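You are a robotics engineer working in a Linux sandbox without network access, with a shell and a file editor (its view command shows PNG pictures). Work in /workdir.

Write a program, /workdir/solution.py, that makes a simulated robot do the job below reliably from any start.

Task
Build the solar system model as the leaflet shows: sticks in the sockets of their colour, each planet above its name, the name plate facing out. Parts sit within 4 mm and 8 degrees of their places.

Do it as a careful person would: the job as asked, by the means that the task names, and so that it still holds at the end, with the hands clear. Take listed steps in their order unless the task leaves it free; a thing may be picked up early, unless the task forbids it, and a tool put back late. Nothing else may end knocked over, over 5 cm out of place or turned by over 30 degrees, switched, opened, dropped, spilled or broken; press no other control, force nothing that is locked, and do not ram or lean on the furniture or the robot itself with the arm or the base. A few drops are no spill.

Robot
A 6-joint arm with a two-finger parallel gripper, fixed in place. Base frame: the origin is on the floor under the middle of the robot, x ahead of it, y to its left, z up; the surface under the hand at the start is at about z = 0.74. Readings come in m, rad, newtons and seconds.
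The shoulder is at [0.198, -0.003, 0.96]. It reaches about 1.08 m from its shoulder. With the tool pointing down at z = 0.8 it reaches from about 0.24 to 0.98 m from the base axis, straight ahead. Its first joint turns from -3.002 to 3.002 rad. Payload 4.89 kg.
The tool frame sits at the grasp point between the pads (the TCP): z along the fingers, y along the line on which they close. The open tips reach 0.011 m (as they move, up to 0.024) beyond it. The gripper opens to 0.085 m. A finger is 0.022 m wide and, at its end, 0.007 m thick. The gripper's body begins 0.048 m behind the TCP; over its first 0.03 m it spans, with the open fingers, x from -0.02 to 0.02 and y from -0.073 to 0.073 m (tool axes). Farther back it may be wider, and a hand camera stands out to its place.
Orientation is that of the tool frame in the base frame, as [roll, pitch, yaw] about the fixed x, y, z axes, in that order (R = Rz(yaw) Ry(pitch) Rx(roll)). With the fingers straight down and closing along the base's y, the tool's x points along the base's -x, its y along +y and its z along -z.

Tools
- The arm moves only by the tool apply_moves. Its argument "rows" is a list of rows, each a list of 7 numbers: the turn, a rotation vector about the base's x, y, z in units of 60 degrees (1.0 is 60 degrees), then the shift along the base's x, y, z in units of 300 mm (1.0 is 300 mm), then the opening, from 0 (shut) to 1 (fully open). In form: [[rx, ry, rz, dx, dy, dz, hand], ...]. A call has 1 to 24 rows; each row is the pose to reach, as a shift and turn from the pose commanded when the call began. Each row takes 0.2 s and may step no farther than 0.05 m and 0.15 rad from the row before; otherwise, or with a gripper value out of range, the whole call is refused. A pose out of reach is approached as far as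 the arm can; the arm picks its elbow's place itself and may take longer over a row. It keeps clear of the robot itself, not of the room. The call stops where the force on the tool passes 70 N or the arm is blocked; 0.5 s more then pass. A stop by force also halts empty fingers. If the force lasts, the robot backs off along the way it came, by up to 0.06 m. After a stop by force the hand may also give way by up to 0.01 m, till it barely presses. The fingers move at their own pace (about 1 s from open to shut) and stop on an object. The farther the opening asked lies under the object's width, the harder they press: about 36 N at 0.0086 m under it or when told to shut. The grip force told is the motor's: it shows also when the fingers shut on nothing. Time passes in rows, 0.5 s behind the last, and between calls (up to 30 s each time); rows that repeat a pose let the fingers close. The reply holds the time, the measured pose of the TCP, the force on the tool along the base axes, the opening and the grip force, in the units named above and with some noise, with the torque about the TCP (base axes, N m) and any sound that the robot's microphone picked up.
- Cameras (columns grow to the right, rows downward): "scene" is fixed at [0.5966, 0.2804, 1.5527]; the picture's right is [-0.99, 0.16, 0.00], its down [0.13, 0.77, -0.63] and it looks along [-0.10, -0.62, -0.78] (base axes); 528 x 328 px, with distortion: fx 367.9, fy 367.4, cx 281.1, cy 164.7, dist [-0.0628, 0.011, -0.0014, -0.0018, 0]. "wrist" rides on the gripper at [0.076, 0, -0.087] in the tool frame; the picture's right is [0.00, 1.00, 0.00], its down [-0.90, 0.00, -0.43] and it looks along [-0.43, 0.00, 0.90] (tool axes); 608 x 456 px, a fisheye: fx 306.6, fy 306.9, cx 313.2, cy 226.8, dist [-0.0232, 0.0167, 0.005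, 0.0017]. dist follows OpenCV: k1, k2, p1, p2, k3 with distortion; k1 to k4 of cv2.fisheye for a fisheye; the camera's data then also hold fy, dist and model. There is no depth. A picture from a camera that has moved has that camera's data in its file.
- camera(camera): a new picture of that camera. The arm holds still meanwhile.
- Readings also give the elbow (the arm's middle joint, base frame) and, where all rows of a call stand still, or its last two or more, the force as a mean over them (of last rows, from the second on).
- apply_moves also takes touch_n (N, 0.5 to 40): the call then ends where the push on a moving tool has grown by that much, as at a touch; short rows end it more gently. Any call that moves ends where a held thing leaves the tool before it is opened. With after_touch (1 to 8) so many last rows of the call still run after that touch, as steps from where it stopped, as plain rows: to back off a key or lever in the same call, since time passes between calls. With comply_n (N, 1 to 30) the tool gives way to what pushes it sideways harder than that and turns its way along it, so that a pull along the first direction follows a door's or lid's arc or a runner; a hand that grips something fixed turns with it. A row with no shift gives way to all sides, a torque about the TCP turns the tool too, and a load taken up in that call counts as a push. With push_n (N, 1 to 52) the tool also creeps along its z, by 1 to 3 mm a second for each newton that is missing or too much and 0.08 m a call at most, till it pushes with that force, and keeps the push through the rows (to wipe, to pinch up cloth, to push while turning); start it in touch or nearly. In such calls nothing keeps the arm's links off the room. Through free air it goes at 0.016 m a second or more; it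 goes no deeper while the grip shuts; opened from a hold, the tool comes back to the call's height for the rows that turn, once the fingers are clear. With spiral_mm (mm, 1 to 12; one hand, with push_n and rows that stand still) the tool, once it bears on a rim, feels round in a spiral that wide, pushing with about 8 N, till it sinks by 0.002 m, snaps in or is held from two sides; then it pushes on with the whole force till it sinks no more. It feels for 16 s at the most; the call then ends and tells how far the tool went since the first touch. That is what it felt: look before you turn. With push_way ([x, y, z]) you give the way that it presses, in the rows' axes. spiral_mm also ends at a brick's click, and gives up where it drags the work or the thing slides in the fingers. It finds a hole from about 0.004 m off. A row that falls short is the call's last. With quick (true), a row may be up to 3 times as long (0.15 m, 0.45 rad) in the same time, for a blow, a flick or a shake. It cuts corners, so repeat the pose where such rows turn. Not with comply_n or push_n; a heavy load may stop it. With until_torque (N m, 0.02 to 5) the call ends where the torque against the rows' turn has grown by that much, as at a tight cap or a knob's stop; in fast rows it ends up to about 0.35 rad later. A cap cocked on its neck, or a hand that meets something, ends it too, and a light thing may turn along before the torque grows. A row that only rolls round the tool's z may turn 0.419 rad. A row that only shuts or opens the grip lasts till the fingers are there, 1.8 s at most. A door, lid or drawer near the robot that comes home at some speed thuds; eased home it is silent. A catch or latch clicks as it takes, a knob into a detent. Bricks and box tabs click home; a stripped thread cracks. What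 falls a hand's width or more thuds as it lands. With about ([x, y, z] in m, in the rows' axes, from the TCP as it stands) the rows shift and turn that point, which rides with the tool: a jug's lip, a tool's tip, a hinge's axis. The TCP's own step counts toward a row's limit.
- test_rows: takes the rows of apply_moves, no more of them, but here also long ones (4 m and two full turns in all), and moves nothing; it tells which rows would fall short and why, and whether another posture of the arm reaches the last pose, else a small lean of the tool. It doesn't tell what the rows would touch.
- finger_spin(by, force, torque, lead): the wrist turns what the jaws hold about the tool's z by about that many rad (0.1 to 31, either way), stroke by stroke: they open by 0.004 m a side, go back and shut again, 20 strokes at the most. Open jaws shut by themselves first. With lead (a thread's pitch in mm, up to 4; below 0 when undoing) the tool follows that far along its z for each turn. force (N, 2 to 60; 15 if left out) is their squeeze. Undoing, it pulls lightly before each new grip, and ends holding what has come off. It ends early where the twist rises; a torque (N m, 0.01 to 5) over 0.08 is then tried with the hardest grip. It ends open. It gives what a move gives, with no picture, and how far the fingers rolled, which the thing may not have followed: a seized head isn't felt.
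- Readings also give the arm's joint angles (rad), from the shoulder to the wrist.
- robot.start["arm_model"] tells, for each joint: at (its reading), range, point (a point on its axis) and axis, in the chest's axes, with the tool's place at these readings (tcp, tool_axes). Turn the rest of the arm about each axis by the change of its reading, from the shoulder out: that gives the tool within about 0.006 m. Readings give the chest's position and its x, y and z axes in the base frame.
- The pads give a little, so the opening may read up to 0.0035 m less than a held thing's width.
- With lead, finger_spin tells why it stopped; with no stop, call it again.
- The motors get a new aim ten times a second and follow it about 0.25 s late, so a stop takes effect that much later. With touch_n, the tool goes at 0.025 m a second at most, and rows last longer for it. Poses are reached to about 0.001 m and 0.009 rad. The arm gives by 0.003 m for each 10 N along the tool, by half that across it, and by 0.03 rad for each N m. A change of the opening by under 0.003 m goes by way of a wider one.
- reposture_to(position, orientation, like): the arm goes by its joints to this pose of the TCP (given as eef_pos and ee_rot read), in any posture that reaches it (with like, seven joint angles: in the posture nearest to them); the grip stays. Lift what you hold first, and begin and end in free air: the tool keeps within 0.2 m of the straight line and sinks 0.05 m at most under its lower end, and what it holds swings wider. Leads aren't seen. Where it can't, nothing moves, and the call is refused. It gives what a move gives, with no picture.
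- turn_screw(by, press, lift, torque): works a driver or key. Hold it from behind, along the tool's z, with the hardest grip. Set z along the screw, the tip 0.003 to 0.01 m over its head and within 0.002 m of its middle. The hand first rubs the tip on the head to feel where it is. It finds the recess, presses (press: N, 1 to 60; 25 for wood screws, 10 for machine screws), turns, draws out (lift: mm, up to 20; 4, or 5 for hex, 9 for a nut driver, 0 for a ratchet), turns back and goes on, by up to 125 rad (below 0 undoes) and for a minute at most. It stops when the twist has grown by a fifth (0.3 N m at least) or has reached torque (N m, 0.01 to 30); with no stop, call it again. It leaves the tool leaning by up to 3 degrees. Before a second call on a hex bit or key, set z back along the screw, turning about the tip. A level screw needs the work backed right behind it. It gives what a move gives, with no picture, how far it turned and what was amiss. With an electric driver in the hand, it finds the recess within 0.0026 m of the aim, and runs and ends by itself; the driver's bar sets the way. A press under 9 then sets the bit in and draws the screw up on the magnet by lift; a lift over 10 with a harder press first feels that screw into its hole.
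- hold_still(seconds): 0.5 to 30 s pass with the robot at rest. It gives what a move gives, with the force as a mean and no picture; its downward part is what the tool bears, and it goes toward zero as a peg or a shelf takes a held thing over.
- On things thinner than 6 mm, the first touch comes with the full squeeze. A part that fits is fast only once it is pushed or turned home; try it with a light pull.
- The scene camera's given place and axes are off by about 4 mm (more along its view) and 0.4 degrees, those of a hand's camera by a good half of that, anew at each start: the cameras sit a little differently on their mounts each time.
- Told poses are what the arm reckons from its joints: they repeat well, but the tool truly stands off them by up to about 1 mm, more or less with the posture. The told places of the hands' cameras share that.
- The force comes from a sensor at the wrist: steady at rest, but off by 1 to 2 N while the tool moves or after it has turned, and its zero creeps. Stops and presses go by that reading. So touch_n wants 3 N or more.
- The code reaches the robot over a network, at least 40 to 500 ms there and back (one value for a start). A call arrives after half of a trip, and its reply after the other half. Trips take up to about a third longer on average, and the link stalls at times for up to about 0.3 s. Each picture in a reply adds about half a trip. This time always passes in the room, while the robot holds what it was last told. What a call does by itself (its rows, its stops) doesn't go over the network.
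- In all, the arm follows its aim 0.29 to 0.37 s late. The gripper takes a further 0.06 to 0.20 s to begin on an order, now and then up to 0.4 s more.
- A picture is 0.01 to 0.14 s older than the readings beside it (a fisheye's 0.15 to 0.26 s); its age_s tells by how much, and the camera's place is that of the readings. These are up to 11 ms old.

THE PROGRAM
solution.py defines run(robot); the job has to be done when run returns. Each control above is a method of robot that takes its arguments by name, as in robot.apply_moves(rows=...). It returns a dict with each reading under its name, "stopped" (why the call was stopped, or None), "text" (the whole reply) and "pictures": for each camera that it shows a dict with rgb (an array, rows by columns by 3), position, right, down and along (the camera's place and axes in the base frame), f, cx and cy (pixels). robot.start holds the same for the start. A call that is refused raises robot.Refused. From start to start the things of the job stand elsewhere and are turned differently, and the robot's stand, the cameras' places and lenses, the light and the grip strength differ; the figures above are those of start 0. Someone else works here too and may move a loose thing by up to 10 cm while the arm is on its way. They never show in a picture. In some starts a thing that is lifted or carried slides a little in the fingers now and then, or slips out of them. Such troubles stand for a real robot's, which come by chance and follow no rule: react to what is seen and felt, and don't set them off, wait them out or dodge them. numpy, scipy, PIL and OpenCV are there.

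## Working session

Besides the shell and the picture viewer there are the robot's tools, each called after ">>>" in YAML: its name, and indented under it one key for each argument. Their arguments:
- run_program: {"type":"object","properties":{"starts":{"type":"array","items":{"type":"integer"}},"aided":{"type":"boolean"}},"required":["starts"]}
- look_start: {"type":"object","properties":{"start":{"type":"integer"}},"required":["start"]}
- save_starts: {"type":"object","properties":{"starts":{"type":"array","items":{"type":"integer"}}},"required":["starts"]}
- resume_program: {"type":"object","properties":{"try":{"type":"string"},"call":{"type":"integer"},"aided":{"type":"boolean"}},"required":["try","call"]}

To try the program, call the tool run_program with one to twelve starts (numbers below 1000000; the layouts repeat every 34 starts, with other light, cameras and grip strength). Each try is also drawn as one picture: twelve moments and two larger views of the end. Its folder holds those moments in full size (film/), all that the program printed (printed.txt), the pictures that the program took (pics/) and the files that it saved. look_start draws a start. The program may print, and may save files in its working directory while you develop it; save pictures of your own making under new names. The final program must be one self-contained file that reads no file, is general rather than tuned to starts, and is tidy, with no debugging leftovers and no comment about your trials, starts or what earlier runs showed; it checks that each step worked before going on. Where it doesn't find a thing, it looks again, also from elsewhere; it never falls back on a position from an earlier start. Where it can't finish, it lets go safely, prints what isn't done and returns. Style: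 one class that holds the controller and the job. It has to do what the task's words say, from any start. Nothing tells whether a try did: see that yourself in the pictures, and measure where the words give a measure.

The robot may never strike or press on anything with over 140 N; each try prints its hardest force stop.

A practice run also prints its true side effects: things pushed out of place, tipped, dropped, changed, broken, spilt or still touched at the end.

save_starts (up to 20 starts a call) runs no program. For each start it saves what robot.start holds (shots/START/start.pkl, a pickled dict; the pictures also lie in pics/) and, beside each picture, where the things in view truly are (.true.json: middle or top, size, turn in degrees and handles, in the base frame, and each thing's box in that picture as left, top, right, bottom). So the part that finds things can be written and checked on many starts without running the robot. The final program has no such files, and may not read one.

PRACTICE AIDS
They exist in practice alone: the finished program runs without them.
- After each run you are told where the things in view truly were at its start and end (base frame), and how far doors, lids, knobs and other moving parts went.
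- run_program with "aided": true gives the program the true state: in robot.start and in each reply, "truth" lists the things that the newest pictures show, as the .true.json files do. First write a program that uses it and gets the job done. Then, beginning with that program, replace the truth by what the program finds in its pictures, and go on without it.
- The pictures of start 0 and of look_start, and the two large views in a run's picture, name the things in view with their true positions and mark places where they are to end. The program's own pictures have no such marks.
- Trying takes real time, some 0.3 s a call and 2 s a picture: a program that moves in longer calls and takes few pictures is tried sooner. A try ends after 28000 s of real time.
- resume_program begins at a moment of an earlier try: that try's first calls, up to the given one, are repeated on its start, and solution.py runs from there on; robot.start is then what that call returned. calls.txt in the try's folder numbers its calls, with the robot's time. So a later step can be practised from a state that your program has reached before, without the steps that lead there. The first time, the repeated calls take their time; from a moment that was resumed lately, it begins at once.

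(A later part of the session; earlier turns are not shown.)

View /workdir/v/a.png

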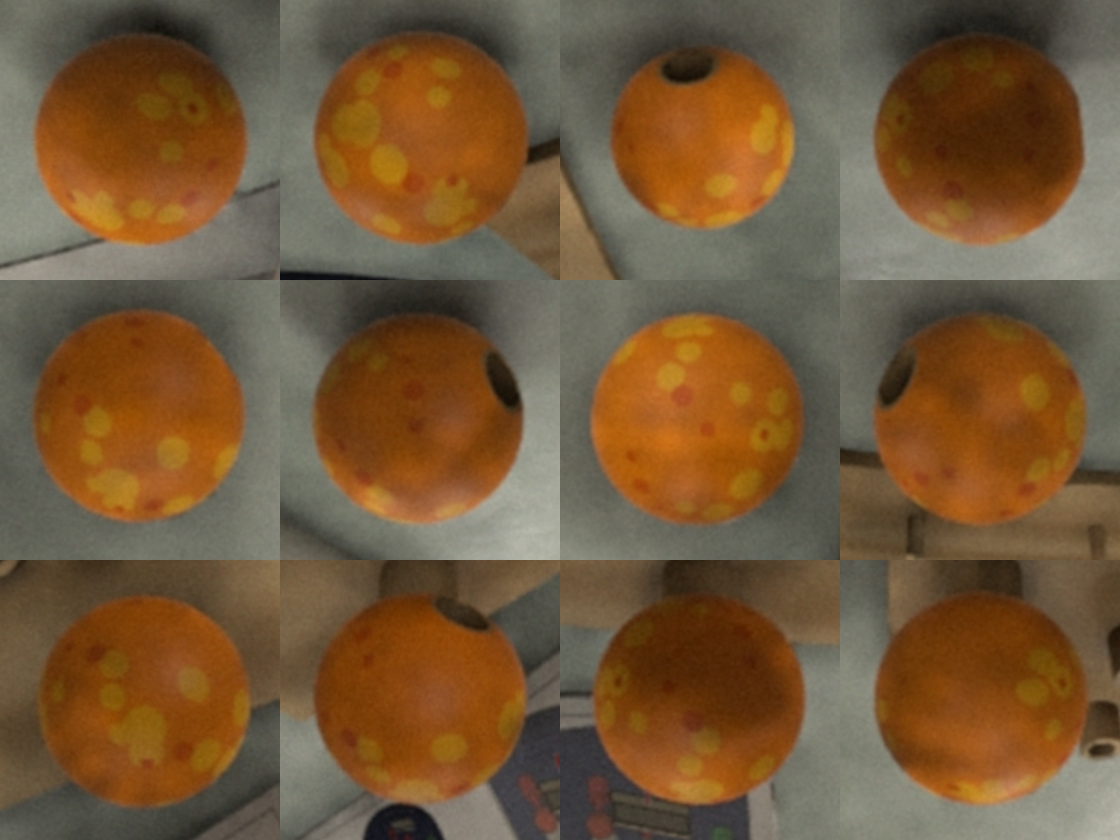

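```bash
cd /workdir && wc -l src/*.py && cat src/00_head.py src/10_geom.py src/20_world.py
```

```text
    84 src/00_head.py
   101 src/10_geom.py
   127 src/20_world.py
   215 src/30_motion.py
   218 src/40_vision.py
   159 src/50_survey.py
   178 src/60_parts.py
   107 src/62_axis.py
   114 src/65_study.py
   451 src/70_hand.py
   169 src/90_job.py
  1923 total
"""Builds the solar system model in the order of its leaflet.

The hand camera finds the things on the table by colour and measures them by fitting their known
outlines to its pictures. Grips and routes are chosen against a simple model of the table top.
Every part is measured again in the hand, lowered until it is felt to sit, and looked at afterwards.
Lengths are in metres and angles in radians, unless a line says otherwise.
"""
import heapq
from itertools import islice, product
from types import SimpleNamespace as Bag

import cv2
import numpy as np
from scipy import ndimage
from scipy.spatial.transform import Rotation

UP = np.array([0.0, 0.0, 1.0])
TABLE_Z, BOARD_Z, DISC_Z, RIM_Z, SOCKET_FLOOR_Z, SLOT_Z = 0.740, 0.748, 0.756, 0.778, 0.758, 0.768
OVERVIEW_Z = 1.07
TIME_LIMIT = 5400
FULL_GAP, PAD_HALF = 0.085, 0.011
PITCHES = np.radians(np.arange(-60, 36, 5))
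CAMERA = np.array([0.076, 0.0, -0.087])
RIGID = (0.001, 0.001, 0.001)
TRIALS = np.array([(0, 0), (2, 0), (-2, 0), (0, 2), (0, -2), (4, 0), (-4, 0), (2, 2), (-2, -2), (2, -2), (-2, 2)]) / 1000

# Colours as (log red/green, log blue/green), measured from the colour of the table top.
TABLE_TINT = (-0.04, -0.10)
COLOURS = dict(
    table=(0.0, 0.0), wood=(0.24, -0.26), navy=(-0.01, 0.39), paper=(0.06, 0.01), cloth=(-0.45, 0.30),
    red=(0.98, -0.06), yellow=(0.22, -1.35), green=(-0.52, -0.55), blue=(-0.34, 0.68), white=(0.07, 0.01),
    grey=(0.075, 0.02), cream=(0.13, -0.18), ocean=(-0.55, 0.57), rust=(0.99, -0.23), brown=(0.43, -0.39),
    gold=(0.21, -0.80), teal=(-0.64, 0.04), purple=(0.26, 0.82), orange=(0.58, -1.08), ivory=(0.12, -0.08),
    land=(-0.58, -0.40), sand=(0.20, -0.18))
VIVID = 0.9
SECOND_SHADE = dict(white="ivory", ocean="land", brown="sand")

# The base, in its own frame: name -> (orbit radius, bearing in degrees, colour of socket and stick).
SOCKETS = dict(
    Mercury=(0.054, 247.5, "red"), Mars=(0.080, 292.5, "red"), Venus=(0.062, 22.5, "yellow"),
    Earth=(0.070, 157.5, "yellow"), Jupiter=(0.090, 67.5, "green"), Saturn=(0.099, 202.5, "green"),
    Uranus=(0.108, 337.5, "blue"), Neptune=(0.117, 112.5, "blue"), Sun=(0.0, 0.0, "white"))
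DISC_RADIUS, SLOT_Y = 0.135, -0.116

# The parts. Sticks: colour -> (radius, length). Balls: name -> (colour, radius, depth of the hole).
STICKS = dict(red=(0.004, 0.05), yellow=(0.004, 0.07), green=(0.004, 0.09), blue=(0.004, 0.11), white=(0.006, 0.13))
BALLS = dict(
    Mercury=("grey", 0.011, 0.012), Mars=("rust", 0.0125, 0.012), Venus=("cream", 0.014, 0.012),
    Earth=("ocean", 0.015, 0.012), Jupiter=("brown", 0.024, 0.012), Saturn=("gold", 0.019, 0.012),
    Uranus=("teal", 0.0175, 0.012), Neptune=("purple", 0.017, 0.012), Sun=("orange", 0.028, 0.017))
BANDED = ("Venus", "Jupiter", "Saturn", "Uranus", "Neptune")
STICK_BEVEL, FLAT_RADIUS, COLLAR_RADIUS, COLLAR_DROP = 0.0006, 0.0062, 0.0227, 0.0045
RING_OUTER, RING_INNER, RING_THICKNESS = 0.0297, 0.0197, 0.005
PLATE = np.array([0.070, 0.005, 0.034])

# The other things on the table, each in its own frame.
SIZES = dict(table=(1.2, 0.8), rack=(0.20, 0.22), tray=(0.24, 0.30), bin=(0.215, 0.272))
CUPS = [("green", -0.075, 0.025), ("yellow", -0.025, 0.025), ("blue", 0.025, 0.025), ("red", 0.075, 0.025),
        ("yellow", -0.075, -0.03), ("blue", -0.025, -0.03), ("red", 0.025, -0.03), ("green", 0.075, -0.03),
        ("white", 0.0, 0.08)]
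PEGS = [(x, y) for x in (-0.08, 0.0, 0.08) for y in (-0.055, 0.0245, 0.11)]
CUP_Z, PEG_Z, HOLDER_Y, HOLDER_Z, PEDESTAL_Y, BIN_Z = 0.766, 0.768, -0.085, 0.760, -0.113, 0.83
LEAFLET_WIDTH, LEAFLET_HEIGHT, LEAFLET_LEAN = 0.42, 0.30, 0.524


def run(robot):
    ModelBuilder(robot).build()


class ModelBuilder:
    """The controller and the job."""

    def __init__(self, robot):
        self.robot = robot
        self.reading = robot.start
        self.opening = min(robot.start["finger_gap"], FULL_GAP)
        self.arm = self.arm_lengths(robot.start)
        self.mount = np.zeros(6)
        self.tint = np.array(TABLE_TINT, np.float32)
        self.shapes = {name: self.thing_spheres(name) for name in ("table", "base", "rack", "tray", "leaflet", "bin")}
        self.things = {}
        self.parts = []
        self.held = None

    # ------------------------------------------------------------------ geometry

    @staticmethod
    def altered(bag, **changes):
        return Bag(**{**vars(bag), **changes})

    @staticmethod
    def unit(v):
        v = np.asarray(v, float)
        return v / (np.linalg.norm(v, axis=-1, keepdims=True) + 1e-12)

    @staticmethod
    def wrap(angle):
        return (angle + np.pi) % (2 * np.pi) - np.pi

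    @staticmethod
    def spin(angle):
        c, s = np.cos(angle), np.sin(angle)
        return np.array([[c, -s, 0], [s, c, 0], [0, 0, 1.0]])

    @staticmethod
    def turn(vector):
        return cv2.Rodrigues(np.asarray(vector, float))[0]

    @staticmethod
    def turn_vector(matrix):
        return Rotation.from_matrix(matrix).as_rotvec()

    def swing(self, a, b):
        """The least rotation that takes direction a to direction b."""
        axis = np.cross(a, b)
        if np.linalg.norm(axis) < 1e-9:
            axis = np.cross(a, [0.6, 0.8, 0.0]) * 1e-3 * (np.dot(a, b) < 0)
        return self.turn(self.unit(axis) * np.arccos(np.clip(np.dot(a, b), -1, 1)))

    def downward(self, heading, pitch=0.0):
        """Tool axes with the camera facing the heading and the fingers raised that way by pitch."""
        c, s = np.cos(pitch), np.sin(pitch)
        return self.spin(heading) @ np.array([[-c, 0, s], [0, 1, 0], [-s, 0, -c]])

    def place_in(self, pose, points):
        """Points given in the frame of a thing at pose (x, y, yaw, rise), in the base frame."""
        return np.asarray(points, float) @ self.spin(pose[2]).T + [pose[0], pose[1], pose[3]]

    def local(self, name, points):
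        pose = self.things[name]
        return (np.asarray(points, float) - [pose[0], pose[1], pose[3]]) @ self.spin(pose[2])

    @staticmethod
    def socket_spot(name, z):
        radius, bearing, _ = SOCKETS[name]
        return np.array([radius * np.cos(np.radians(bearing)), radius * np.sin(np.radians(bearing)), z])

    @staticmethod
    def corners(width, depth, z, y=0.0):
        return np.array([[a * width / 2, y + b * depth / 2, z] for a, b in ((-1, -1), (1, -1), (1, 1), (-1, 1))])

    @staticmethod
    def leaflet_spots(across, up):
        across, up = np.broadcast_arrays(across, up)
        spots = [across, up * np.sin(LEAFLET_LEAN), TABLE_Z + 0.004 + up * np.cos(LEAFLET_LEAN)]
        return np.stack(spots, -1).reshape(-1, 3)

    # Outlines are rows of (point, tangent, weight) and run counter-clockwise as the camera sees them.

    def arc(self, centre, axis, radius, count, toward=None, half=np.pi):
        u = np.asarray((0.31, 0.9, 0.3) if toward is None else toward, float)
        u = self.unit(u - axis * (u @ axis))
        v = np.array([axis[1] * u[2] - axis[2] * u[1], axis[2] * u[0] - axis[0] * u[2], axis[0] * u[1] - axis[1] * u[0]])
        a = half * ((2 * np.arange(count)[:, None] + 1) / count - 1)
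        return np.hstack([centre + radius * (np.cos(a) * u + np.sin(a) * v), np.cos(a) * v - np.sin(a) * u,
                          np.ones((count, 1))])

    def line(self, a, b, count):
        t = np.linspace(0.08, 0.92, count)[:, None]
        return np.hstack([a + t * (b - a), np.tile(np.append(self.unit(b - a), 1.0), (count, 1))])

    def polygon(self, corners, count):
        return np.vstack([self.line(a, b, count) for a, b in zip(corners, np.roll(corners, -1, 0))])

    def ball_outline(self, centre, radius, eye, count=48):
        ratio = radius / np.linalg.norm(eye - centre)
        axis = self.unit(eye - centre)
        return self.arc(centre + axis * radius * ratio, axis, radius * np.sqrt(1 - ratio ** 2), count)

    def rod_outline(self, foot, top, radius, eye, count=12, ends=(True, True)):
        axis = self.unit(top - foot)
        front = self.unit(eye - foot - axis * ((eye - foot) @ axis))
        side = np.cross(axis, front) * radius
        pieces = [self.line(foot + side, top + side, count), self.line(top - side, foot - side, count)]
        for end, out, wanted in ((foot, -axis, ends[0]), (top, axis, ends[1])):
            if wanted:
                sign = 1.0 if (eye - end) @ out > 0 else -1.0
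                pieces.append(self.arc(end, sign * out, radius, 8, -sign * front, 1.1))
        return np.vstack(pieces)


    def box_outline(self, centre, axes, size, sides):
        """The outline of a box whose faces on these sides (signs along its axes) are turned to the camera."""
        corners = np.array([(1, 1, -1), (1, -1, -1), (1, -1, 1), (-1, -1, 1), (-1, 1, 1), (-1, 1, -1)]) * sides * size / 2
        return self.polygon(centre + corners[::-int(np.prod(sides))] @ axes.T, 10)
    # ------------------------------------------------------------------ what is in the way

    @staticmethod
    def finger_reach(gap):
        """How far the finger tips reach beyond the TCP at this gap."""
        return np.sqrt(0.0575 ** 2 - (gap / 2 - 0.0057) ** 2) - 0.033

    def hand_boxes(self, gap):
        """The hand as rounded boxes in the tool frame: rows of (low corner, high corner, rounding)."""
        y, z = gap / 2, self.finger_reach(gap)
        finger = np.array([
            [-0.011, y, z - 0.012, 0.011, y + 0.0075, z, 0],
            [-0.011, y, z - 0.038, 0.011, y + 0.015, z - 0.012, 0],
            [-0.0195, y, z - 0.058, 0.0195, y + 0.033, z - 0.038, 0],
            [-0.0195, 0, z - 0.075, 0.0195, min(y + 0.05, 0.075), z - 0.058, 0]])
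        other = finger[:, [0, 4, 2, 3, 1, 5, 6]] * [1, -1, 1, 1, -1, 1, 1]
        body = [[-0.02, -0.074, -0.097, 0.02, 0.074, z - 0.075, 0],
                [-0.055, -0.022, -0.11, 0.04, 0.022, -0.072, 0],
                [0.04, -0.01, -0.118, 0.08, 0.01, -0.092, 0],
                [0.074, -0.008, -0.105, 0.093, 0.008, -0.086, 0.009],
                [0, 0, -0.26, 0, 0, -0.11, 0.043]]
        return np.vstack([finger, other, body])

    @staticmethod
    def chain(a, b, radius, spacing=None):
        a, b = np.asarray(a, float), np.asarray(b, float)
        count = int(np.linalg.norm(b - a) / (spacing or radius)) + 2
        return np.column_stack([np.linspace(a, b, count), np.full(count, radius)])

    def loop(self, corners, radius, spacing=None):
        return np.vstack([self.chain(a, b, radius, spacing) for a, b in zip(corners, np.roll(corners, -1, 0))])

    def hoop(self, centre, axis, radius, thickness, count):
        return np.column_stack([self.arc(np.asarray(centre, float), axis, radius, count)[:, :3], np.full(count, thickness)])

    def thing_spheres(self, name):
        """A thing on the table as spheres (x, y, z, radius) in its own frame."""
        if name == "base":
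            spheres = [self.hoop([0, 0, DISC_Z - 0.008], UP, DISC_RADIUS - 0.007, 0.008, 130),
                       self.loop(self.corners(0.074, 0.009, SLOT_Z - 0.004, SLOT_Y), 0.004)]
            for socket in SOCKETS:
                radius = 0.009 if socket == "Sun" else 0.006
                spheres += [self.hoop(self.socket_spot(socket, RIM_Z - d), UP, radius, 0.0033, 10) for d in (0.003, 0.009, 0.016)]
        elif name == "rack":
            spheres = [self.loop(self.corners(0.192, 0.212, BOARD_Z - 0.004), 0.004),
                       self.loop(self.corners(0.076, 0.009, HOLDER_Z - 0.004, HOLDER_Y), 0.004)]
            for colour, x, y in CUPS:
                spheres += [self.hoop([x, y, CUP_Z - d], UP, STICKS[colour][0] + 0.002, 0.0033, 10) for d in (0.003, 0.01)]
        elif name == "tray":
            spheres = [self.loop(self.corners(0.232, 0.292, BOARD_Z - 0.004), 0.004),
                       self.hoop([0, PEDESTAL_Y, BOARD_Z + 0.004], UP, 0.019, 0.004, 30),
                       self.hoop([0, PEDESTAL_Y, BOARD_Z + 0.009], UP, 0.013, 0.005, 16)]
            spheres += [self.chain([x, y, BOARD_Z], [x, y, PEG_Z - 0.003], 0.0038) for x, y in PEGS]
        elif name == "bin":
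            width, depth = SIZES["bin"]
            spheres = [self.loop(self.corners(width - 0.008, depth - 0.008, z), 0.007, 0.009)
                       for z in np.arange(BIN_Z - 0.004, TABLE_Z, -0.014)]
            spheres += [self.chain([x, -0.09, BIN_Z - 0.01], [x, 0.09, BIN_Z - 0.01], 0.035) for x in (-0.06, 0, 0.06)]
        elif name == "leaflet":
            across = np.linspace(-0.5, 0.5, 44) * (LEAFLET_WIDTH - 0.006)
            sheet = self.leaflet_spots(across, np.linspace(0, LEAFLET_HEIGHT, 32)[:, None]) + [0, 0.007, -0.003]
            spheres = [np.column_stack([sheet, np.full(len(sheet), 0.009)])]
        else:
            spheres = [np.empty((0, 4))]
        return np.vstack(spheres)

    def part_spheres(self, part):
        centre, (along, _, axis) = part.centre, part.axes.T
        if part.kind == "stick":
            half = axis * (part.half - part.radius / 2)
            return self.chain(centre - half, centre + half, part.radius * 1.08)
        if part.kind == "ring":
            return self.hoop(centre, axis, RING_OUTER - 0.003, 0.0035, 48)
        if part.kind == "plate":
            rim = self.corners(PLATE[0] - 0.004, PLATE[2] - 0.004, 0)[:, :2] @ [along, axis]
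            return self.loop(centre + rim, 0.003)
        return np.array([[*centre, COLLAR_RADIUS if part.name == "Saturn" else part.radius]])

    def obstacles(self, *left_out):
        """All that is known to stand on the table, but for the things and parts named, as spheres."""
        spheres = [np.empty((0, 4))]
        for name, pose in self.things.items():
            if name not in left_out:
                own = self.shapes[name]
                spheres.append(np.column_stack([self.place_in(pose, own[:, :3]), own[:, 3]]))
        for part in self.parts:
            if part.centre is not None and part.name not in left_out and not self.is_held(part):
                spheres.append(self.part_spheres(part))
        return np.vstack(spheres)

    def inside(self, name, points):
        """How far within a thing's footprint the points lie."""
        spots = self.local(name, points)[..., :2]
        if name == "base":
            return DISC_RADIUS - np.linalg.norm(spots, axis=-1)
        if name == "leaflet":
            return ([LEAFLET_WIDTH / 2, 0.095] - np.abs(spots - [0, 0.095])).min(-1)
        return (np.array(SIZES[name]) / 2 - np.abs(spots)).min(-1)

    def ground(self, points):
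        """The height of the surface under the points."""
        height = np.full(np.shape(points)[:-1], TABLE_Z)
        for name, z in (("leaflet", TABLE_Z + 0.003), ("rack", BOARD_Z), ("tray", BOARD_Z), ("base", DISC_Z)):
            if name in self.things:
                height = np.where(self.inside(name, points) > 0, z, height)
        return height

    @staticmethod
    def clearance(position, axes, boxes, spheres, limit=0.04):
        """The least distance between the boxes, carried at this pose, and the spheres."""
        spots = (spheres[:, :3] - position) @ axes
        pad = boxes[:, 6:] + limit
        near = ((spots + spheres[:, 3:] > (boxes[:, :3] - pad).min(0))
                & (spots - spheres[:, 3:] < (boxes[:, 3:6] + pad).max(0))).all(1)
        if not near.any():
            return limit
        spots = spots[near, None]
        out = np.maximum(boxes[:, :3] - spots, spots - boxes[:, 3:6])
        distance = np.linalg.norm(np.maximum(out, 0), axis=2) + np.minimum(out.max(2), 0)
        return min(limit, (distance - boxes[:, 6] - spheres[near, 3:]).min())

    def headroom(self, position, axes, boxes):
        """The least height of the boxes, carried at this pose, over the surfaces under them."""
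        picks = np.array([[a, b, c] for a in (0, 3) for b in (1, 4) for c in (2, 5)])
        spots = position + boxes[:, picks] @ axes.T
        return (spots[..., 2] - boxes[:, 6:] - self.ground(spots)).min()
```

```bash
cd /workdir && cat src/30_motion.py src/40_vision.py
```

```text
    # ------------------------------------------------------------------ the arm

    @property
    def position(self):
        return np.array(self.reading["eef_pos"], float)

    @property
    def axes(self):
        return Rotation.from_euler("xyz", self.reading["ee_rot"]).as_matrix()

    @staticmethod
    def arm_lengths(start):
        model = start["arm_model"]
        points, tcp = np.array(model["point"]), np.array(model["tcp"])
        across, tool = np.array(model["axis"][1]), np.array(model["axis"][6])

        def span(a, b):
            return np.linalg.norm(np.cross(a - b, across))

        hand = (tcp - points[5]) @ tool
        return Bag(hub=points[0] + start["chest position"], upper=span(points[3], points[1]),
                   fore=span(points[4], points[3]), wrist=span(tcp - hand * tool, points[4]), hand=hand,
                   offset=(tcp - hand * tool - points[0]) @ across, limits=np.array(model["range"])[[0, 1, 3, 4, 5, 6]])

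    def posture(self, position, axes):
        """The elbow-up joint angles for a pose and spheres along the wrist and forearm; None if out of reach."""
        arm, tool = self.arm, axes[:, 2]
        wrist = position - arm.hand * tool - arm.hub
        radius = np.hypot(*wrist[:2])
        if radius < arm.offset + 0.01:
            return None
        swivel = np.arctan2(wrist[1], wrist[0]) - np.arcsin(arm.offset / radius)
        out, across, _ = self.spin(swivel).T
        link = self.unit(np.cross(tool, across))
        knuckle = wrist - arm.wrist * link
        reach, rise = knuckle @ out, knuckle[2]
        bend = (reach ** 2 + rise ** 2 - arm.upper ** 2 - arm.fore ** 2) / (2 * arm.upper * arm.fore)
        if abs(bend) >= 1:
            return None
        elbow = np.arccos(bend)
        shoulder = np.arctan2(reach, rise) - np.arctan2(arm.fore * np.sin(elbow), arm.upper + arm.fore * bend)
        joints = np.array([swivel, shoulder, elbow, shoulder + elbow + np.arctan2(link[2], link @ out),
                           np.arccos(tool @ across), np.arctan2(np.cross(axes[:, 0], link) @ tool, -link @ axes[:, 0])])
        if (joints < arm.limits[:, 0] + 0.08).any() or (joints > arm.limits[:, 1] - 0.08).any():
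            return None
        forearm_end = knuckle - arm.offset * across
        elbow_spot = arm.upper * (np.sin(shoulder) * out + np.cos(shoulder) * UP)
        spots = [wrist, wrist - 0.03 * tool, knuckle, knuckle - 0.03 * link, knuckle - arm.offset / 2 * across,
                 forearm_end - 0.02 * across, *np.linspace(forearm_end, elbow_spot, 7)]
        return Bag(joints=joints, heading=swivel - joints[5], links=arm.hub + spots)

    @staticmethod
    def link_clearance(posture, spheres):
        tall = spheres[spheres[:, 2] > posture.links[:, 2].min() - 0.15]
        distance = np.linalg.norm(posture.links[:, None] - tall[:, :3], axis=2) - tall[:, 3]
        return min(distance.min(initial=1.0), posture.links[:, 2].min() - DISC_Z) - 0.055

    def lean_and_heading(self, position, axes):
        """An orientation as a lean from straight down and a heading that counts the wrist's winding."""
        lean = self.swing(-UP, axes[:, 2])
        forward = -lean.T @ axes[:, 0]
        heading = np.arctan2(forward[1], forward[0])
        posture = self.posture(position, axes)
        joints = self.reading["joint angles"]
        wound = posture.heading if posture else joints[0] - joints[6]
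        return self.turn_vector(lean), wound + self.wrap(heading - wound)

    def crossing(self, start, goal, step):
        """Poses from one pose to another, straight where that keeps away from the robot's stand."""
        (lean0, heading0), (lean1, heading1) = self.lean_and_heading(*start), self.lean_and_heading(*goal)
        angle = np.linalg.norm(lean1 - lean0) + abs(heading1 - heading0)
        count = int(max(np.linalg.norm(goal[0] - start[0]) / step, angle / 0.135)) + 1
        hub = self.arm.hub[:2]
        least = min(0.36, np.linalg.norm(start[0][:2] - hub), np.linalg.norm(goal[0][:2] - hub))
        poses = []
        for t in np.arange(1, count + 1) / count:
            position = start[0] + t * (goal[0] - start[0])
            position[:2] = hub + (position[:2] - hub) * max(1, least / np.linalg.norm(position[:2] - hub))
            axes = self.turn(lean0 + t * (lean1 - lean0)) @ self.downward(heading0 + t * (heading1 - heading0))
            poses.append((position, axes))
        return poses

    def between(self, start, goal, step, angle=0.14):
        """Poses straight from one pose to another, so far apart at most."""
        shift, change = goal[0] - start[0], self.turn_vector(goal[1] @ start[1].T)
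        count = int(max(np.linalg.norm(shift) / step, np.linalg.norm(change) / angle)) + 1
        return [(start[0] + t * shift, self.turn(t * change) @ start[1]) for t in np.arange(1, count + 1) / count]

    def is_clear(self, pose, boxes, spheres, margin):
        """Whether the hand and the arm keep well away from everything at a pose."""
        if self.clearance(*pose, boxes, spheres) < margin or self.headroom(*pose, boxes) < margin + 0.015:
            return False
        posture = self.posture(*pose)
        return posture is None or self.link_clearance(posture, spheres) > 0.01

    def route(self, start, goal, boxes, step, margin, climb):
        """The poses up, across and down that keep clear; None if the arm cannot follow.

        The way across stays as low as it can, rising and falling by climb at most with each step."""
        ends, spheres = [start[0][2], goal[0][2]], self.obstacles()
        poses = [start] + self.crossing(*((np.append(position[:2], max(ends)), axes) for position, axes in (start, goal)), step)
        numbers, needs = np.arange(len(poses)), np.full(len(poses), min(ends))
        needs[[0, -1]] = ends
        while needs.max() < 1.25:
            heights = (needs - climb * np.maximum(np.abs(numbers[:, None] - numbers) - 1, 0)).max(1)
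            poses = [(np.append(position[:2], height), axes) for (position, axes), height in zip(poses, heights)]
            tight = [k for k in numbers[1:] if not self.is_clear(poses[k], boxes, spheres, margin)]
            if not tight:
                rise = self.between(start, poses[0], step) if heights[0] > ends[0] + 0.002 else []
                sink = self.between(poses[-1], goal, step) if heights[-1] > ends[1] else []
                return (rise, poses[1:], sink) if all(self.posture(*pose) for pose in poses[1:]) else None
            needs[tight] = heights[tight] + 0.015
        return None

    def rows(self, poses, origin):
        """The poses as rows for the robot; a turn goes on growing past half a circle."""
        rows, last = [], np.zeros(3)
        for position, axes in poses:
            turn = self.turn_vector(axes @ origin[1].T)
            last = min(turn, turn - 2 * np.pi * self.unit(turn), key=lambda way: np.linalg.norm(way - last))
            rows.append(np.array([*last / np.radians(60), *(position - origin[0]) / 0.3, self.opening / FULL_GAP]).tolist())
        return rows

    def reachable(self, poses):
        """Asks the robot whether it can follow these poses from where it stands."""
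        picked = [poses[k] for k in np.linspace(0, len(poses) - 1, min(24, len(poses))).round().astype(int)]
        try:
            return "fall short" not in self.robot.test_rows(rows=self.rows(picked, (self.position, self.axes)))["text"]
        except self.robot.Refused:
            return False

    def follow(self, poses, rest=0, **options):
        """Moves through the poses, then rests for so many rows. Tells whether it got through."""
        origin = (self.position, self.axes)
        poses = [pose for ends in zip([origin, *poses], poses) for pose in self.between(*ends, 0.046)] + [poses[-1]] * rest
        for first in range(0, len(poses), 24):
            batch = poses[first:first + 24]
            self.reading = self.robot.apply_moves(rows=self.rows(batch, origin), **options)
            if self.reading["stopped"] or "out of reach" in self.reading["text"]:
                return False
            origin = batch[-1]
        return True

    def slide(self, position, axes=None, step=0.02, rest=0, **options):
        """A short straight move."""
        goal = (position, self.axes if axes is None else axes)
        return self.follow(self.between((self.position, self.axes), goal, step, 0.1), rest, **options)

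    def set_opening(self, gap):
        self.opening = float(np.clip(gap, 0, FULL_GAP))
        self.follow([(self.position, self.axes)])

    def carried_boxes(self, held):
        """The hand with what it holds."""
        if held is None:
            return self.hand_boxes(self.opening)
        spheres = self.part_spheres(self.altered(held.part, centre=held.centre, axes=held.axes))
        spheres = spheres[np.linspace(0, len(spheres) - 1, min(len(spheres), 16)).round().astype(int)]
        return np.vstack([self.hand_boxes(held.width), spheres[:, [0, 1, 2, 0, 1, 2, 3]]])

    def travel(self, position, axes, gap=FULL_GAP, onward=0.0):
        """Goes to a pose over all that is in the way, if the arm can also go on down from there by so much.

        An empty hand goes across level and opens to the gap on the way. A part is carried slowly and low."""
        start, boxes = (self.position, self.axes), self.carried_boxes(self.held)
        if self.held is None:
            legs = self.route(start, (position, axes), np.vstack([boxes, self.hand_boxes(gap)[:8]]), 0.04, 0.02, 0)
        else:
            legs = self.route(start, (position, axes), boxes, 0.025, 0.025, 0.03)
        if legs is None or not self.reachable([*legs[0], *legs[1], *legs[2], (position - onward * UP, axes)]):
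            return False
        rise, across, sink = legs
        if self.held is None and gap != self.opening:
            if rise and not self.follow(rise):
                return False
            rise, across, self.opening = [], across + across[-1:] * (5 - len(across)), gap
        return self.follow(rise + across + sink, rest=2)

    def room(self, option, spheres):
        """How much room the hand and arm have at an option's pose and on the way straight up from it."""
        position, axes = option.position, option.axes
        posture = self.posture(position, axes)
        if posture is None or self.inside("table", position + axes @ CAMERA) < -0.18:
            return -1.0
        room = self.link_clearance(posture, spheres)
        for rise in (0, 0.015, 0.035, 0.06, 0.09, 0.12):
            if room > 0:
                room = min(room, self.clearance(position + rise * UP, axes, option.boxes, spheres))
        return room

    def ranked(self, options, spheres, least=0.001, ample=0.012):
        """The options (Bags of position, axes, gap, boxes and cost) that have room, the best first."""
        heading = self.lean_and_heading(self.position, self.axes)[1]
        queue = [(option.cost, number, False, option) for number, option in enumerate(options)]
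        heapq.heapify(queue)
        while queue:
            cost, number, rated, option = heapq.heappop(queue)
            if rated:
                yield option
                continue
            option.room = self.room(option, spheres)
            if option.room > least:
                cost += 3 * max(0.0, 1 - option.room / ample) ** 2
                cost += 0.08 * abs(self.lean_and_heading(option.position, option.axes)[1] - heading)
                heapq.heappush(queue, (cost, number, True, option))

    def go_over(self, options, rise):
        """Goes to so high over the first of the options that the arm can reach, and gives that option."""
        holding = self.held is not None
        for _, option in zip(range(20), options):
            if self.travel(option.position + rise * UP, option.axes, option.gap, rise):
                return option
            if holding and not self.still_holding():
                break
        return None
    # ------------------------------------------------------------------ pictures

    def look(self, camera="wrist"):
        return self.make_view(self.robot.camera(camera=camera)["pictures"][camera], camera == "wrist")

    def make_view(self, picture, on_hand):
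        rgb = picture["rgb"].astype(np.float32)
        logs = np.log(cv2.GaussianBlur(rgb, (0, 0), 1.0) + 6)
        view = Bag(lens=picture, on_hand=on_hand, tool=(self.position, self.axes), maps={},
                   sharp=cv2.GaussianBlur(rgb, (0, 0), 0.6), chroma=logs[..., [0, 2]] - logs[..., [1]], light=logs.mean(2),
                   free=np.zeros(rgb.shape[:2], np.float32))
        view.free[3:-3, 3:-3] = 1
        view.grain = np.median(np.linalg.norm(np.diff(view.sharp[60:260:2, 150:450], axis=1), axis=2))
        if on_hand:
            self.mask_hand(view, self.reading["finger_gap"])
        return view

    def mask_hand(self, view, gap):
        """Marks the fingers, the palm and the dark corners as telling nothing."""
        y, z = gap / 2, self.finger_reach(gap)
        pad = [(0.011, y, z), (0.011, y + 0.008, z), (0.011, y + 0.015, z - 0.013), (0.011, y + 0.015, z - 0.04), (0.011, y, z - 0.04)]
        links = [(0.0195, y + 0.001, z - 0.04), (0.0195, y + 0.032, z - 0.042), (0.0195, 0.075, -0.06),
                 (0.0195, 0.075, -0.09), (0.0195, 0.007, -0.08)]
        palm = [(0.021, 0.0, -0.053), (0.021, 0.025, -0.053), (0.03, 0.04, -0.075), (0.03, 0.04, -0.1), (0.03, 0.0, -0.1)]
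        for shape in (pad, links, palm):
            for side in (1, -1):
                spots = np.vstack([np.array(shape) * [face, side, 1] for face in (1, -1)])
                pixels = self.project(view, view.tool[0] + spots @ view.tool[1].T)
                cv2.fillConvexPoly(view.free, cv2.convexHull(pixels.round().astype(np.int32)), 0)
        rows, columns = np.indices(view.free.shape)
        view.free[np.hypot(columns - view.lens["cx"], rows - view.lens["cy"]) > 1.03 * view.lens["f"]] = 0

    def camera_pose(self, view, mount=None):
        """The camera's place and axes, with the hand camera's mounting error taken out."""
        lens = view.lens
        eye, frame = np.array(lens["position"], float), np.array([lens["right"], lens["down"], lens["along"]], float).T
        if not view.on_hand:
            return eye, frame
        mount, tool = self.mount if mount is None else mount, view.tool[1]
        return eye + tool @ mount[:3], self.turn(tool @ mount[3:]) @ frame

    def project(self, view, points, mount=None):
        eye, frame = self.camera_pose(view, mount)
        x, y, z = np.moveaxis((points - eye) @ frame, -1, 0)
        lens, k = view.lens, view.lens["dist"]
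        if lens["model"] == "fisheye":
            radius = np.hypot(x, y) + 1e-12
            angle = np.arctan2(radius, z)
            square = angle * angle
            scale = angle * (1 + square * (k[0] + square * (k[1] + square * (k[2] + square * k[3])))) / radius
            u, v = x * scale, y * scale
        else:
            x, y = x / np.maximum(z, 1e-3), y / np.maximum(z, 1e-3)
            square = np.minimum(x * x + y * y, 2.0)
            scale = 1 + square * (k[0] + square * (k[1] + square * k[4]))
            u = x * scale + 2 * k[2] * x * y + k[3] * (square + 2 * x * x)
            v = y * scale + 2 * k[3] * x * y + k[2] * (square + 2 * y * y)
        return np.stack([lens["f"] * u + lens["cx"], lens["fy"] * v + lens["cy"]], -1)

    @staticmethod
    def sample(image, pixels, method=cv2.INTER_LINEAR):
        """The image's values at pixels of shape (n, 2) or (n, m, 2); 0 outside it."""
        grid = np.clip(pixels, -10, 5000).astype(np.float32)
        values = cv2.remap(image, grid if grid.ndim == 3 else grid[None], None, method)
        return values if grid.ndim == 3 else values[0]

    def likeness(self, view, colour):
        """How much each pixel looks like the colour, from 0 to 1. "foreign" is any colour but those of the surfaces."""
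        if colour not in view.maps:
            chroma = view.chroma - self.tint

            def bell(name, along=0.25, across=0.13):
                wanted = np.array(COLOURS[name], np.float32)
                size = np.linalg.norm(wanted)
                u, v = wanted / size if size else (1.0, 0.0)
                paler, aside = size - chroma[..., 0] * u - chroma[..., 1] * v, chroma[..., 1] * u - chroma[..., 0] * v
                if size > VIVID:
                    paler = np.maximum(paler, -0.35 * paler)
                return np.exp(-0.5 * ((paler / (0.028 + along * size)) ** 2 + (aside / (0.028 + across * size)) ** 2))

            surfaces = [name for name in ("table", "wood", "navy") if name != colour]
            if colour == "foreign":
                like = np.prod([(1 - bell(name, 0.15, 0.06)) ** 2 for name in surfaces], axis=0)
            else:
                like = np.maximum(bell(colour), bell(SECOND_SHADE.get(colour, colour)))
                like = like * np.prod([1 - bell(name, 0.06, 0.02) for name in surfaces], axis=0)
            view.maps[colour] = like.astype(np.float32)
        return view.maps[colour]

    def evidence(self, views, colour, points):
        """The likeness at points of shape (n, m, 3), over the views that show them; near views count most."""
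        total, weights = 0.0, 1e-3
        for view in views:
            pixels = self.project(view, points)
            weight = self.sample(view.free, pixels) / ((points - self.camera_pose(view)[0]) ** 2).sum(-1)
            total, weights = total + weight * self.sample(self.likeness(view, colour), pixels), weights + weight
        return (total / weights).astype(np.float32)

    @staticmethod
    def plane(centre, count, step, z):
        offsets = np.arange(-count, count + 1) * step
        x, y = np.meshgrid(centre[0] + offsets, centre[1] + offsets, indexing="ij")
        return np.stack([x, y, np.full_like(x, z)], -1)

    def search(self, views, marks, centre, span, yaws, step, wanted=1, allowed=None):
        """Slides a pattern over the table. Marks are (colour, weight, points).

        Gives the best few (pose, score). With allowed, a test of places, heights count from the ground."""
        count = int(span / step)
        border = int(max(np.hypot(*spots[:, :2].T).max() for _, _, spots in marks) / step) + 2
        dots = [((colour, round(z / 0.004) * 0.004), weight / len(spots), (x, y)) for colour, weight, spots in marks for x, y, z in spots]
        layers = {}
        for colour, z in {dot[0] for dot in dots}:
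            points = self.plane(centre, 2 * (count + border), step / 2, z)
            points[..., 2] += self.ground(points) if allowed else 0
            layers[colour, z] = cv2.GaussianBlur(self.evidence(views, colour, points), (0, 0), 1.0)[::2, ::2].copy()
        places, size = self.plane(centre, count, step, TABLE_Z), 2 * count + 1
        best, best_yaw = np.full((size, size), -9.0), np.zeros((size, size))
        for yaw in yaws:
            cells = np.round([dot[2] for dot in dots] @ self.spin(yaw)[:2, :2].T / step).astype(int) + border
            score = sum(weight * layers[layer][i:i + size, j:j + size] for (layer, weight, _), (i, j) in zip(dots, cells))
            best_yaw[score > best] = yaw
            best = np.maximum(best, score)
        if allowed:
            best[~allowed(places)] = -9
        found = []
        for _ in range(wanted):
            cell = np.unravel_index(best.argmax(), best.shape)
            found.append((np.array([*places[cell][:2], best_yaw[cell], 0.0]), best[cell]))
            best[np.linalg.norm(places - places[cell], axis=2) < 0.025] = -9
        return found

    @staticmethod
    def in_sight(eye, points, spheres):
        """Which of the points can be seen from the eye past the spheres."""
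        rays, spots = points - eye, spheres[:, :3] - eye
        lengths = np.linalg.norm(rays, axis=1, keepdims=True)
        along = (rays / lengths) @ spots.T
        hit = ((spots ** 2).sum(1) - along ** 2 < spheres[:, 3] ** 2) & (along > 0) & (along < lengths)
        return ~hit.any(1)

    def trace(self, view, outline, spheres, mount=None):
        """An outline's pixels, their outward normals, and which of them the view shows past the spheres."""
        pixels = self.project(view, outline[:, :3], mount)
        tangent = self.unit(self.project(view, outline[:, :3] + 1e-4 * outline[:, 3:6], mount) - pixels)
        normal = np.column_stack([-tangent[:, 1], tangent[:, 0]])
        shown = outline[:, 6] * (np.minimum(*(self.sample(view.free, pixels + k * normal) for k in (-2.5, 2.5))) > 0.9)
        return pixels, normal, shown if spheres is None else shown * self.in_sight(self.camera_pose(view)[0], outline[:, :3], spheres)

    def edge_counts(self, view, outline, colour, shifts, spheres):
        """For each of the shifts, the number of an outline's points that it lays on an edge of the colour."""
        _, normal, shown = self.trace(view, outline, spheres)
        pixels, normal = self.project(view, outline[:, None, :3] + shifts), normal[:, None]
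        slope = np.linalg.norm(self.sample(view.sharp, pixels + normal) - self.sample(view.sharp, pixels - normal), axis=2)
        like = self.likeness(view, colour)
        contrast = self.sample(like, pixels - 3 * normal) - self.sample(like, pixels + 3 * normal)
        return shown @ (slope / (slope + 6 * view.grain) + 0.3 * contrast)

    def find_edges(self, view, outline, colour, reach, mount, spheres):
        """For each point of an outline, the best edge within so many pixels along its normal.

        Rows of (pixel, normal, visible, found, how much more the inside has the colour than the outside)."""
        pixels, normal, shown = self.trace(view, outline, spheres, mount)
        steps = np.arange(-np.ceil(reach) - 1, np.ceil(reach) + 1.1, 0.5)
        strip = pixels[:, None] + steps[:, None] * normal[:, None]
        profile = self.sample(view.sharp, strip, cv2.INTER_CUBIC)
        slope = np.linalg.norm(profile[:, 2:] - profile[:, :-2], axis=-1)
        steps, strip = steps[1:-1], strip[:, 1:-1]
        merit = np.sqrt(slope) * np.exp(-0.3 * (steps / reach) ** 2)
        contrast = np.zeros_like(merit)
        if colour:
            like, shift = self.likeness(view, colour), 2.2 * normal[:, None]
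            contrast = self.sample(like, strip - shift) - self.sample(like, strip + shift)
            merit *= 0.15 + np.clip(contrast, 0, 1)
        peak = (slope[:, 1:-1] >= slope[:, :-2]) & (slope[:, 1:-1] >= slope[:, 2:])
        rows, best = np.arange(len(pixels)), 1 + np.argmax(merit[:, 1:-1] * peak, 1)
        before, at, after = (slope[rows, best + k] for k in (-1, 0, 1))
        offset = steps[best] + 0.25 * np.clip((before - after) / np.minimum(before - 2 * at + after, -1e-6), -1, 1)
        found = shown * peak.any(1) * np.clip(at / view.grain - 1.2, 0, 1)
        return np.column_stack([pixels + offset[:, None] * normal, normal, shown, found, contrast[:, len(steps) // 2]])

    def fit(self, views, shape, guess, spread, reach, spheres=None, with_mount=False, start=0.0):
        """Fits shape(values, eye) -> [(outline, colour)] to the edges in the views, past the spheres.

        The guess may be off by about reach. With with_mount, the last six values are the camera's mounting
        error. Gives the values, the share of the visible outline that lies on edges, and its colour contrast."""
        guess, spread = np.array(guess, float), np.array(spread, float)
        values = guess + start

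        def outlines(x):
            mount = x[-6:] if with_mount else None
            return [(view, shape(x, self.camera_pose(view, mount)[0]), mount) for view in views]

        def misses(x):
            pixels = np.vstack([self.project(view, np.vstack([outline[:, :3] for outline, _ in pieces]), mount)
                                for view, pieces, mount in outlines(x)])
            return ((pixels - edges[:, :2]) * edges[:, 2:4]).sum(1)

        for share in (1, 0.7, 0.45, 0.25, 0.1, 0):
            edges, scales = [], []
            for view, pieces, mount in outlines(values):
                distance = np.linalg.norm(pieces[0][0][:, :3].mean(0) - self.camera_pose(view)[0])
                pixels = 2 + share * min(reach * view.lens["f"] / distance, 30)
                for outline, colour in pieces:
                    edges.append(self.find_edges(view, outline, colour, pixels, mount, spheres))
                    scales.append(np.full(len(outline), 0.2 * pixels))
            edges, scales = np.vstack(edges), np.concatenate(scales)
            miss = misses(values)
            slopes = [(misses(values + nudge) - miss) * 100 for nudge in np.diag(spread) / 100]
            swelling = np.full(len(miss), 0.3)
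            slopes, change = np.column_stack([*slopes, swelling]), np.zeros(len(values) + 1)
            for _ in range(8):
                weights = edges[:, 5] / (1 + ((miss + slopes @ change) / scales) ** 2)
                change = -np.linalg.solve(slopes.T @ (slopes * weights[:, None]) + np.eye(len(change)),
                                          slopes.T @ (weights * miss) + np.append((values - guess) / spread, 0))
            values = values + change[:-1] * spread
        hits, visible = edges[:, 5] * (np.abs(miss + slopes @ change) < 0.8), max(edges[:, 4].sum(), 12)
        return Bag(values=values, share=hits.sum() / visible, contrast=edges[:, 4] @ edges[:, 6] / visible)
```

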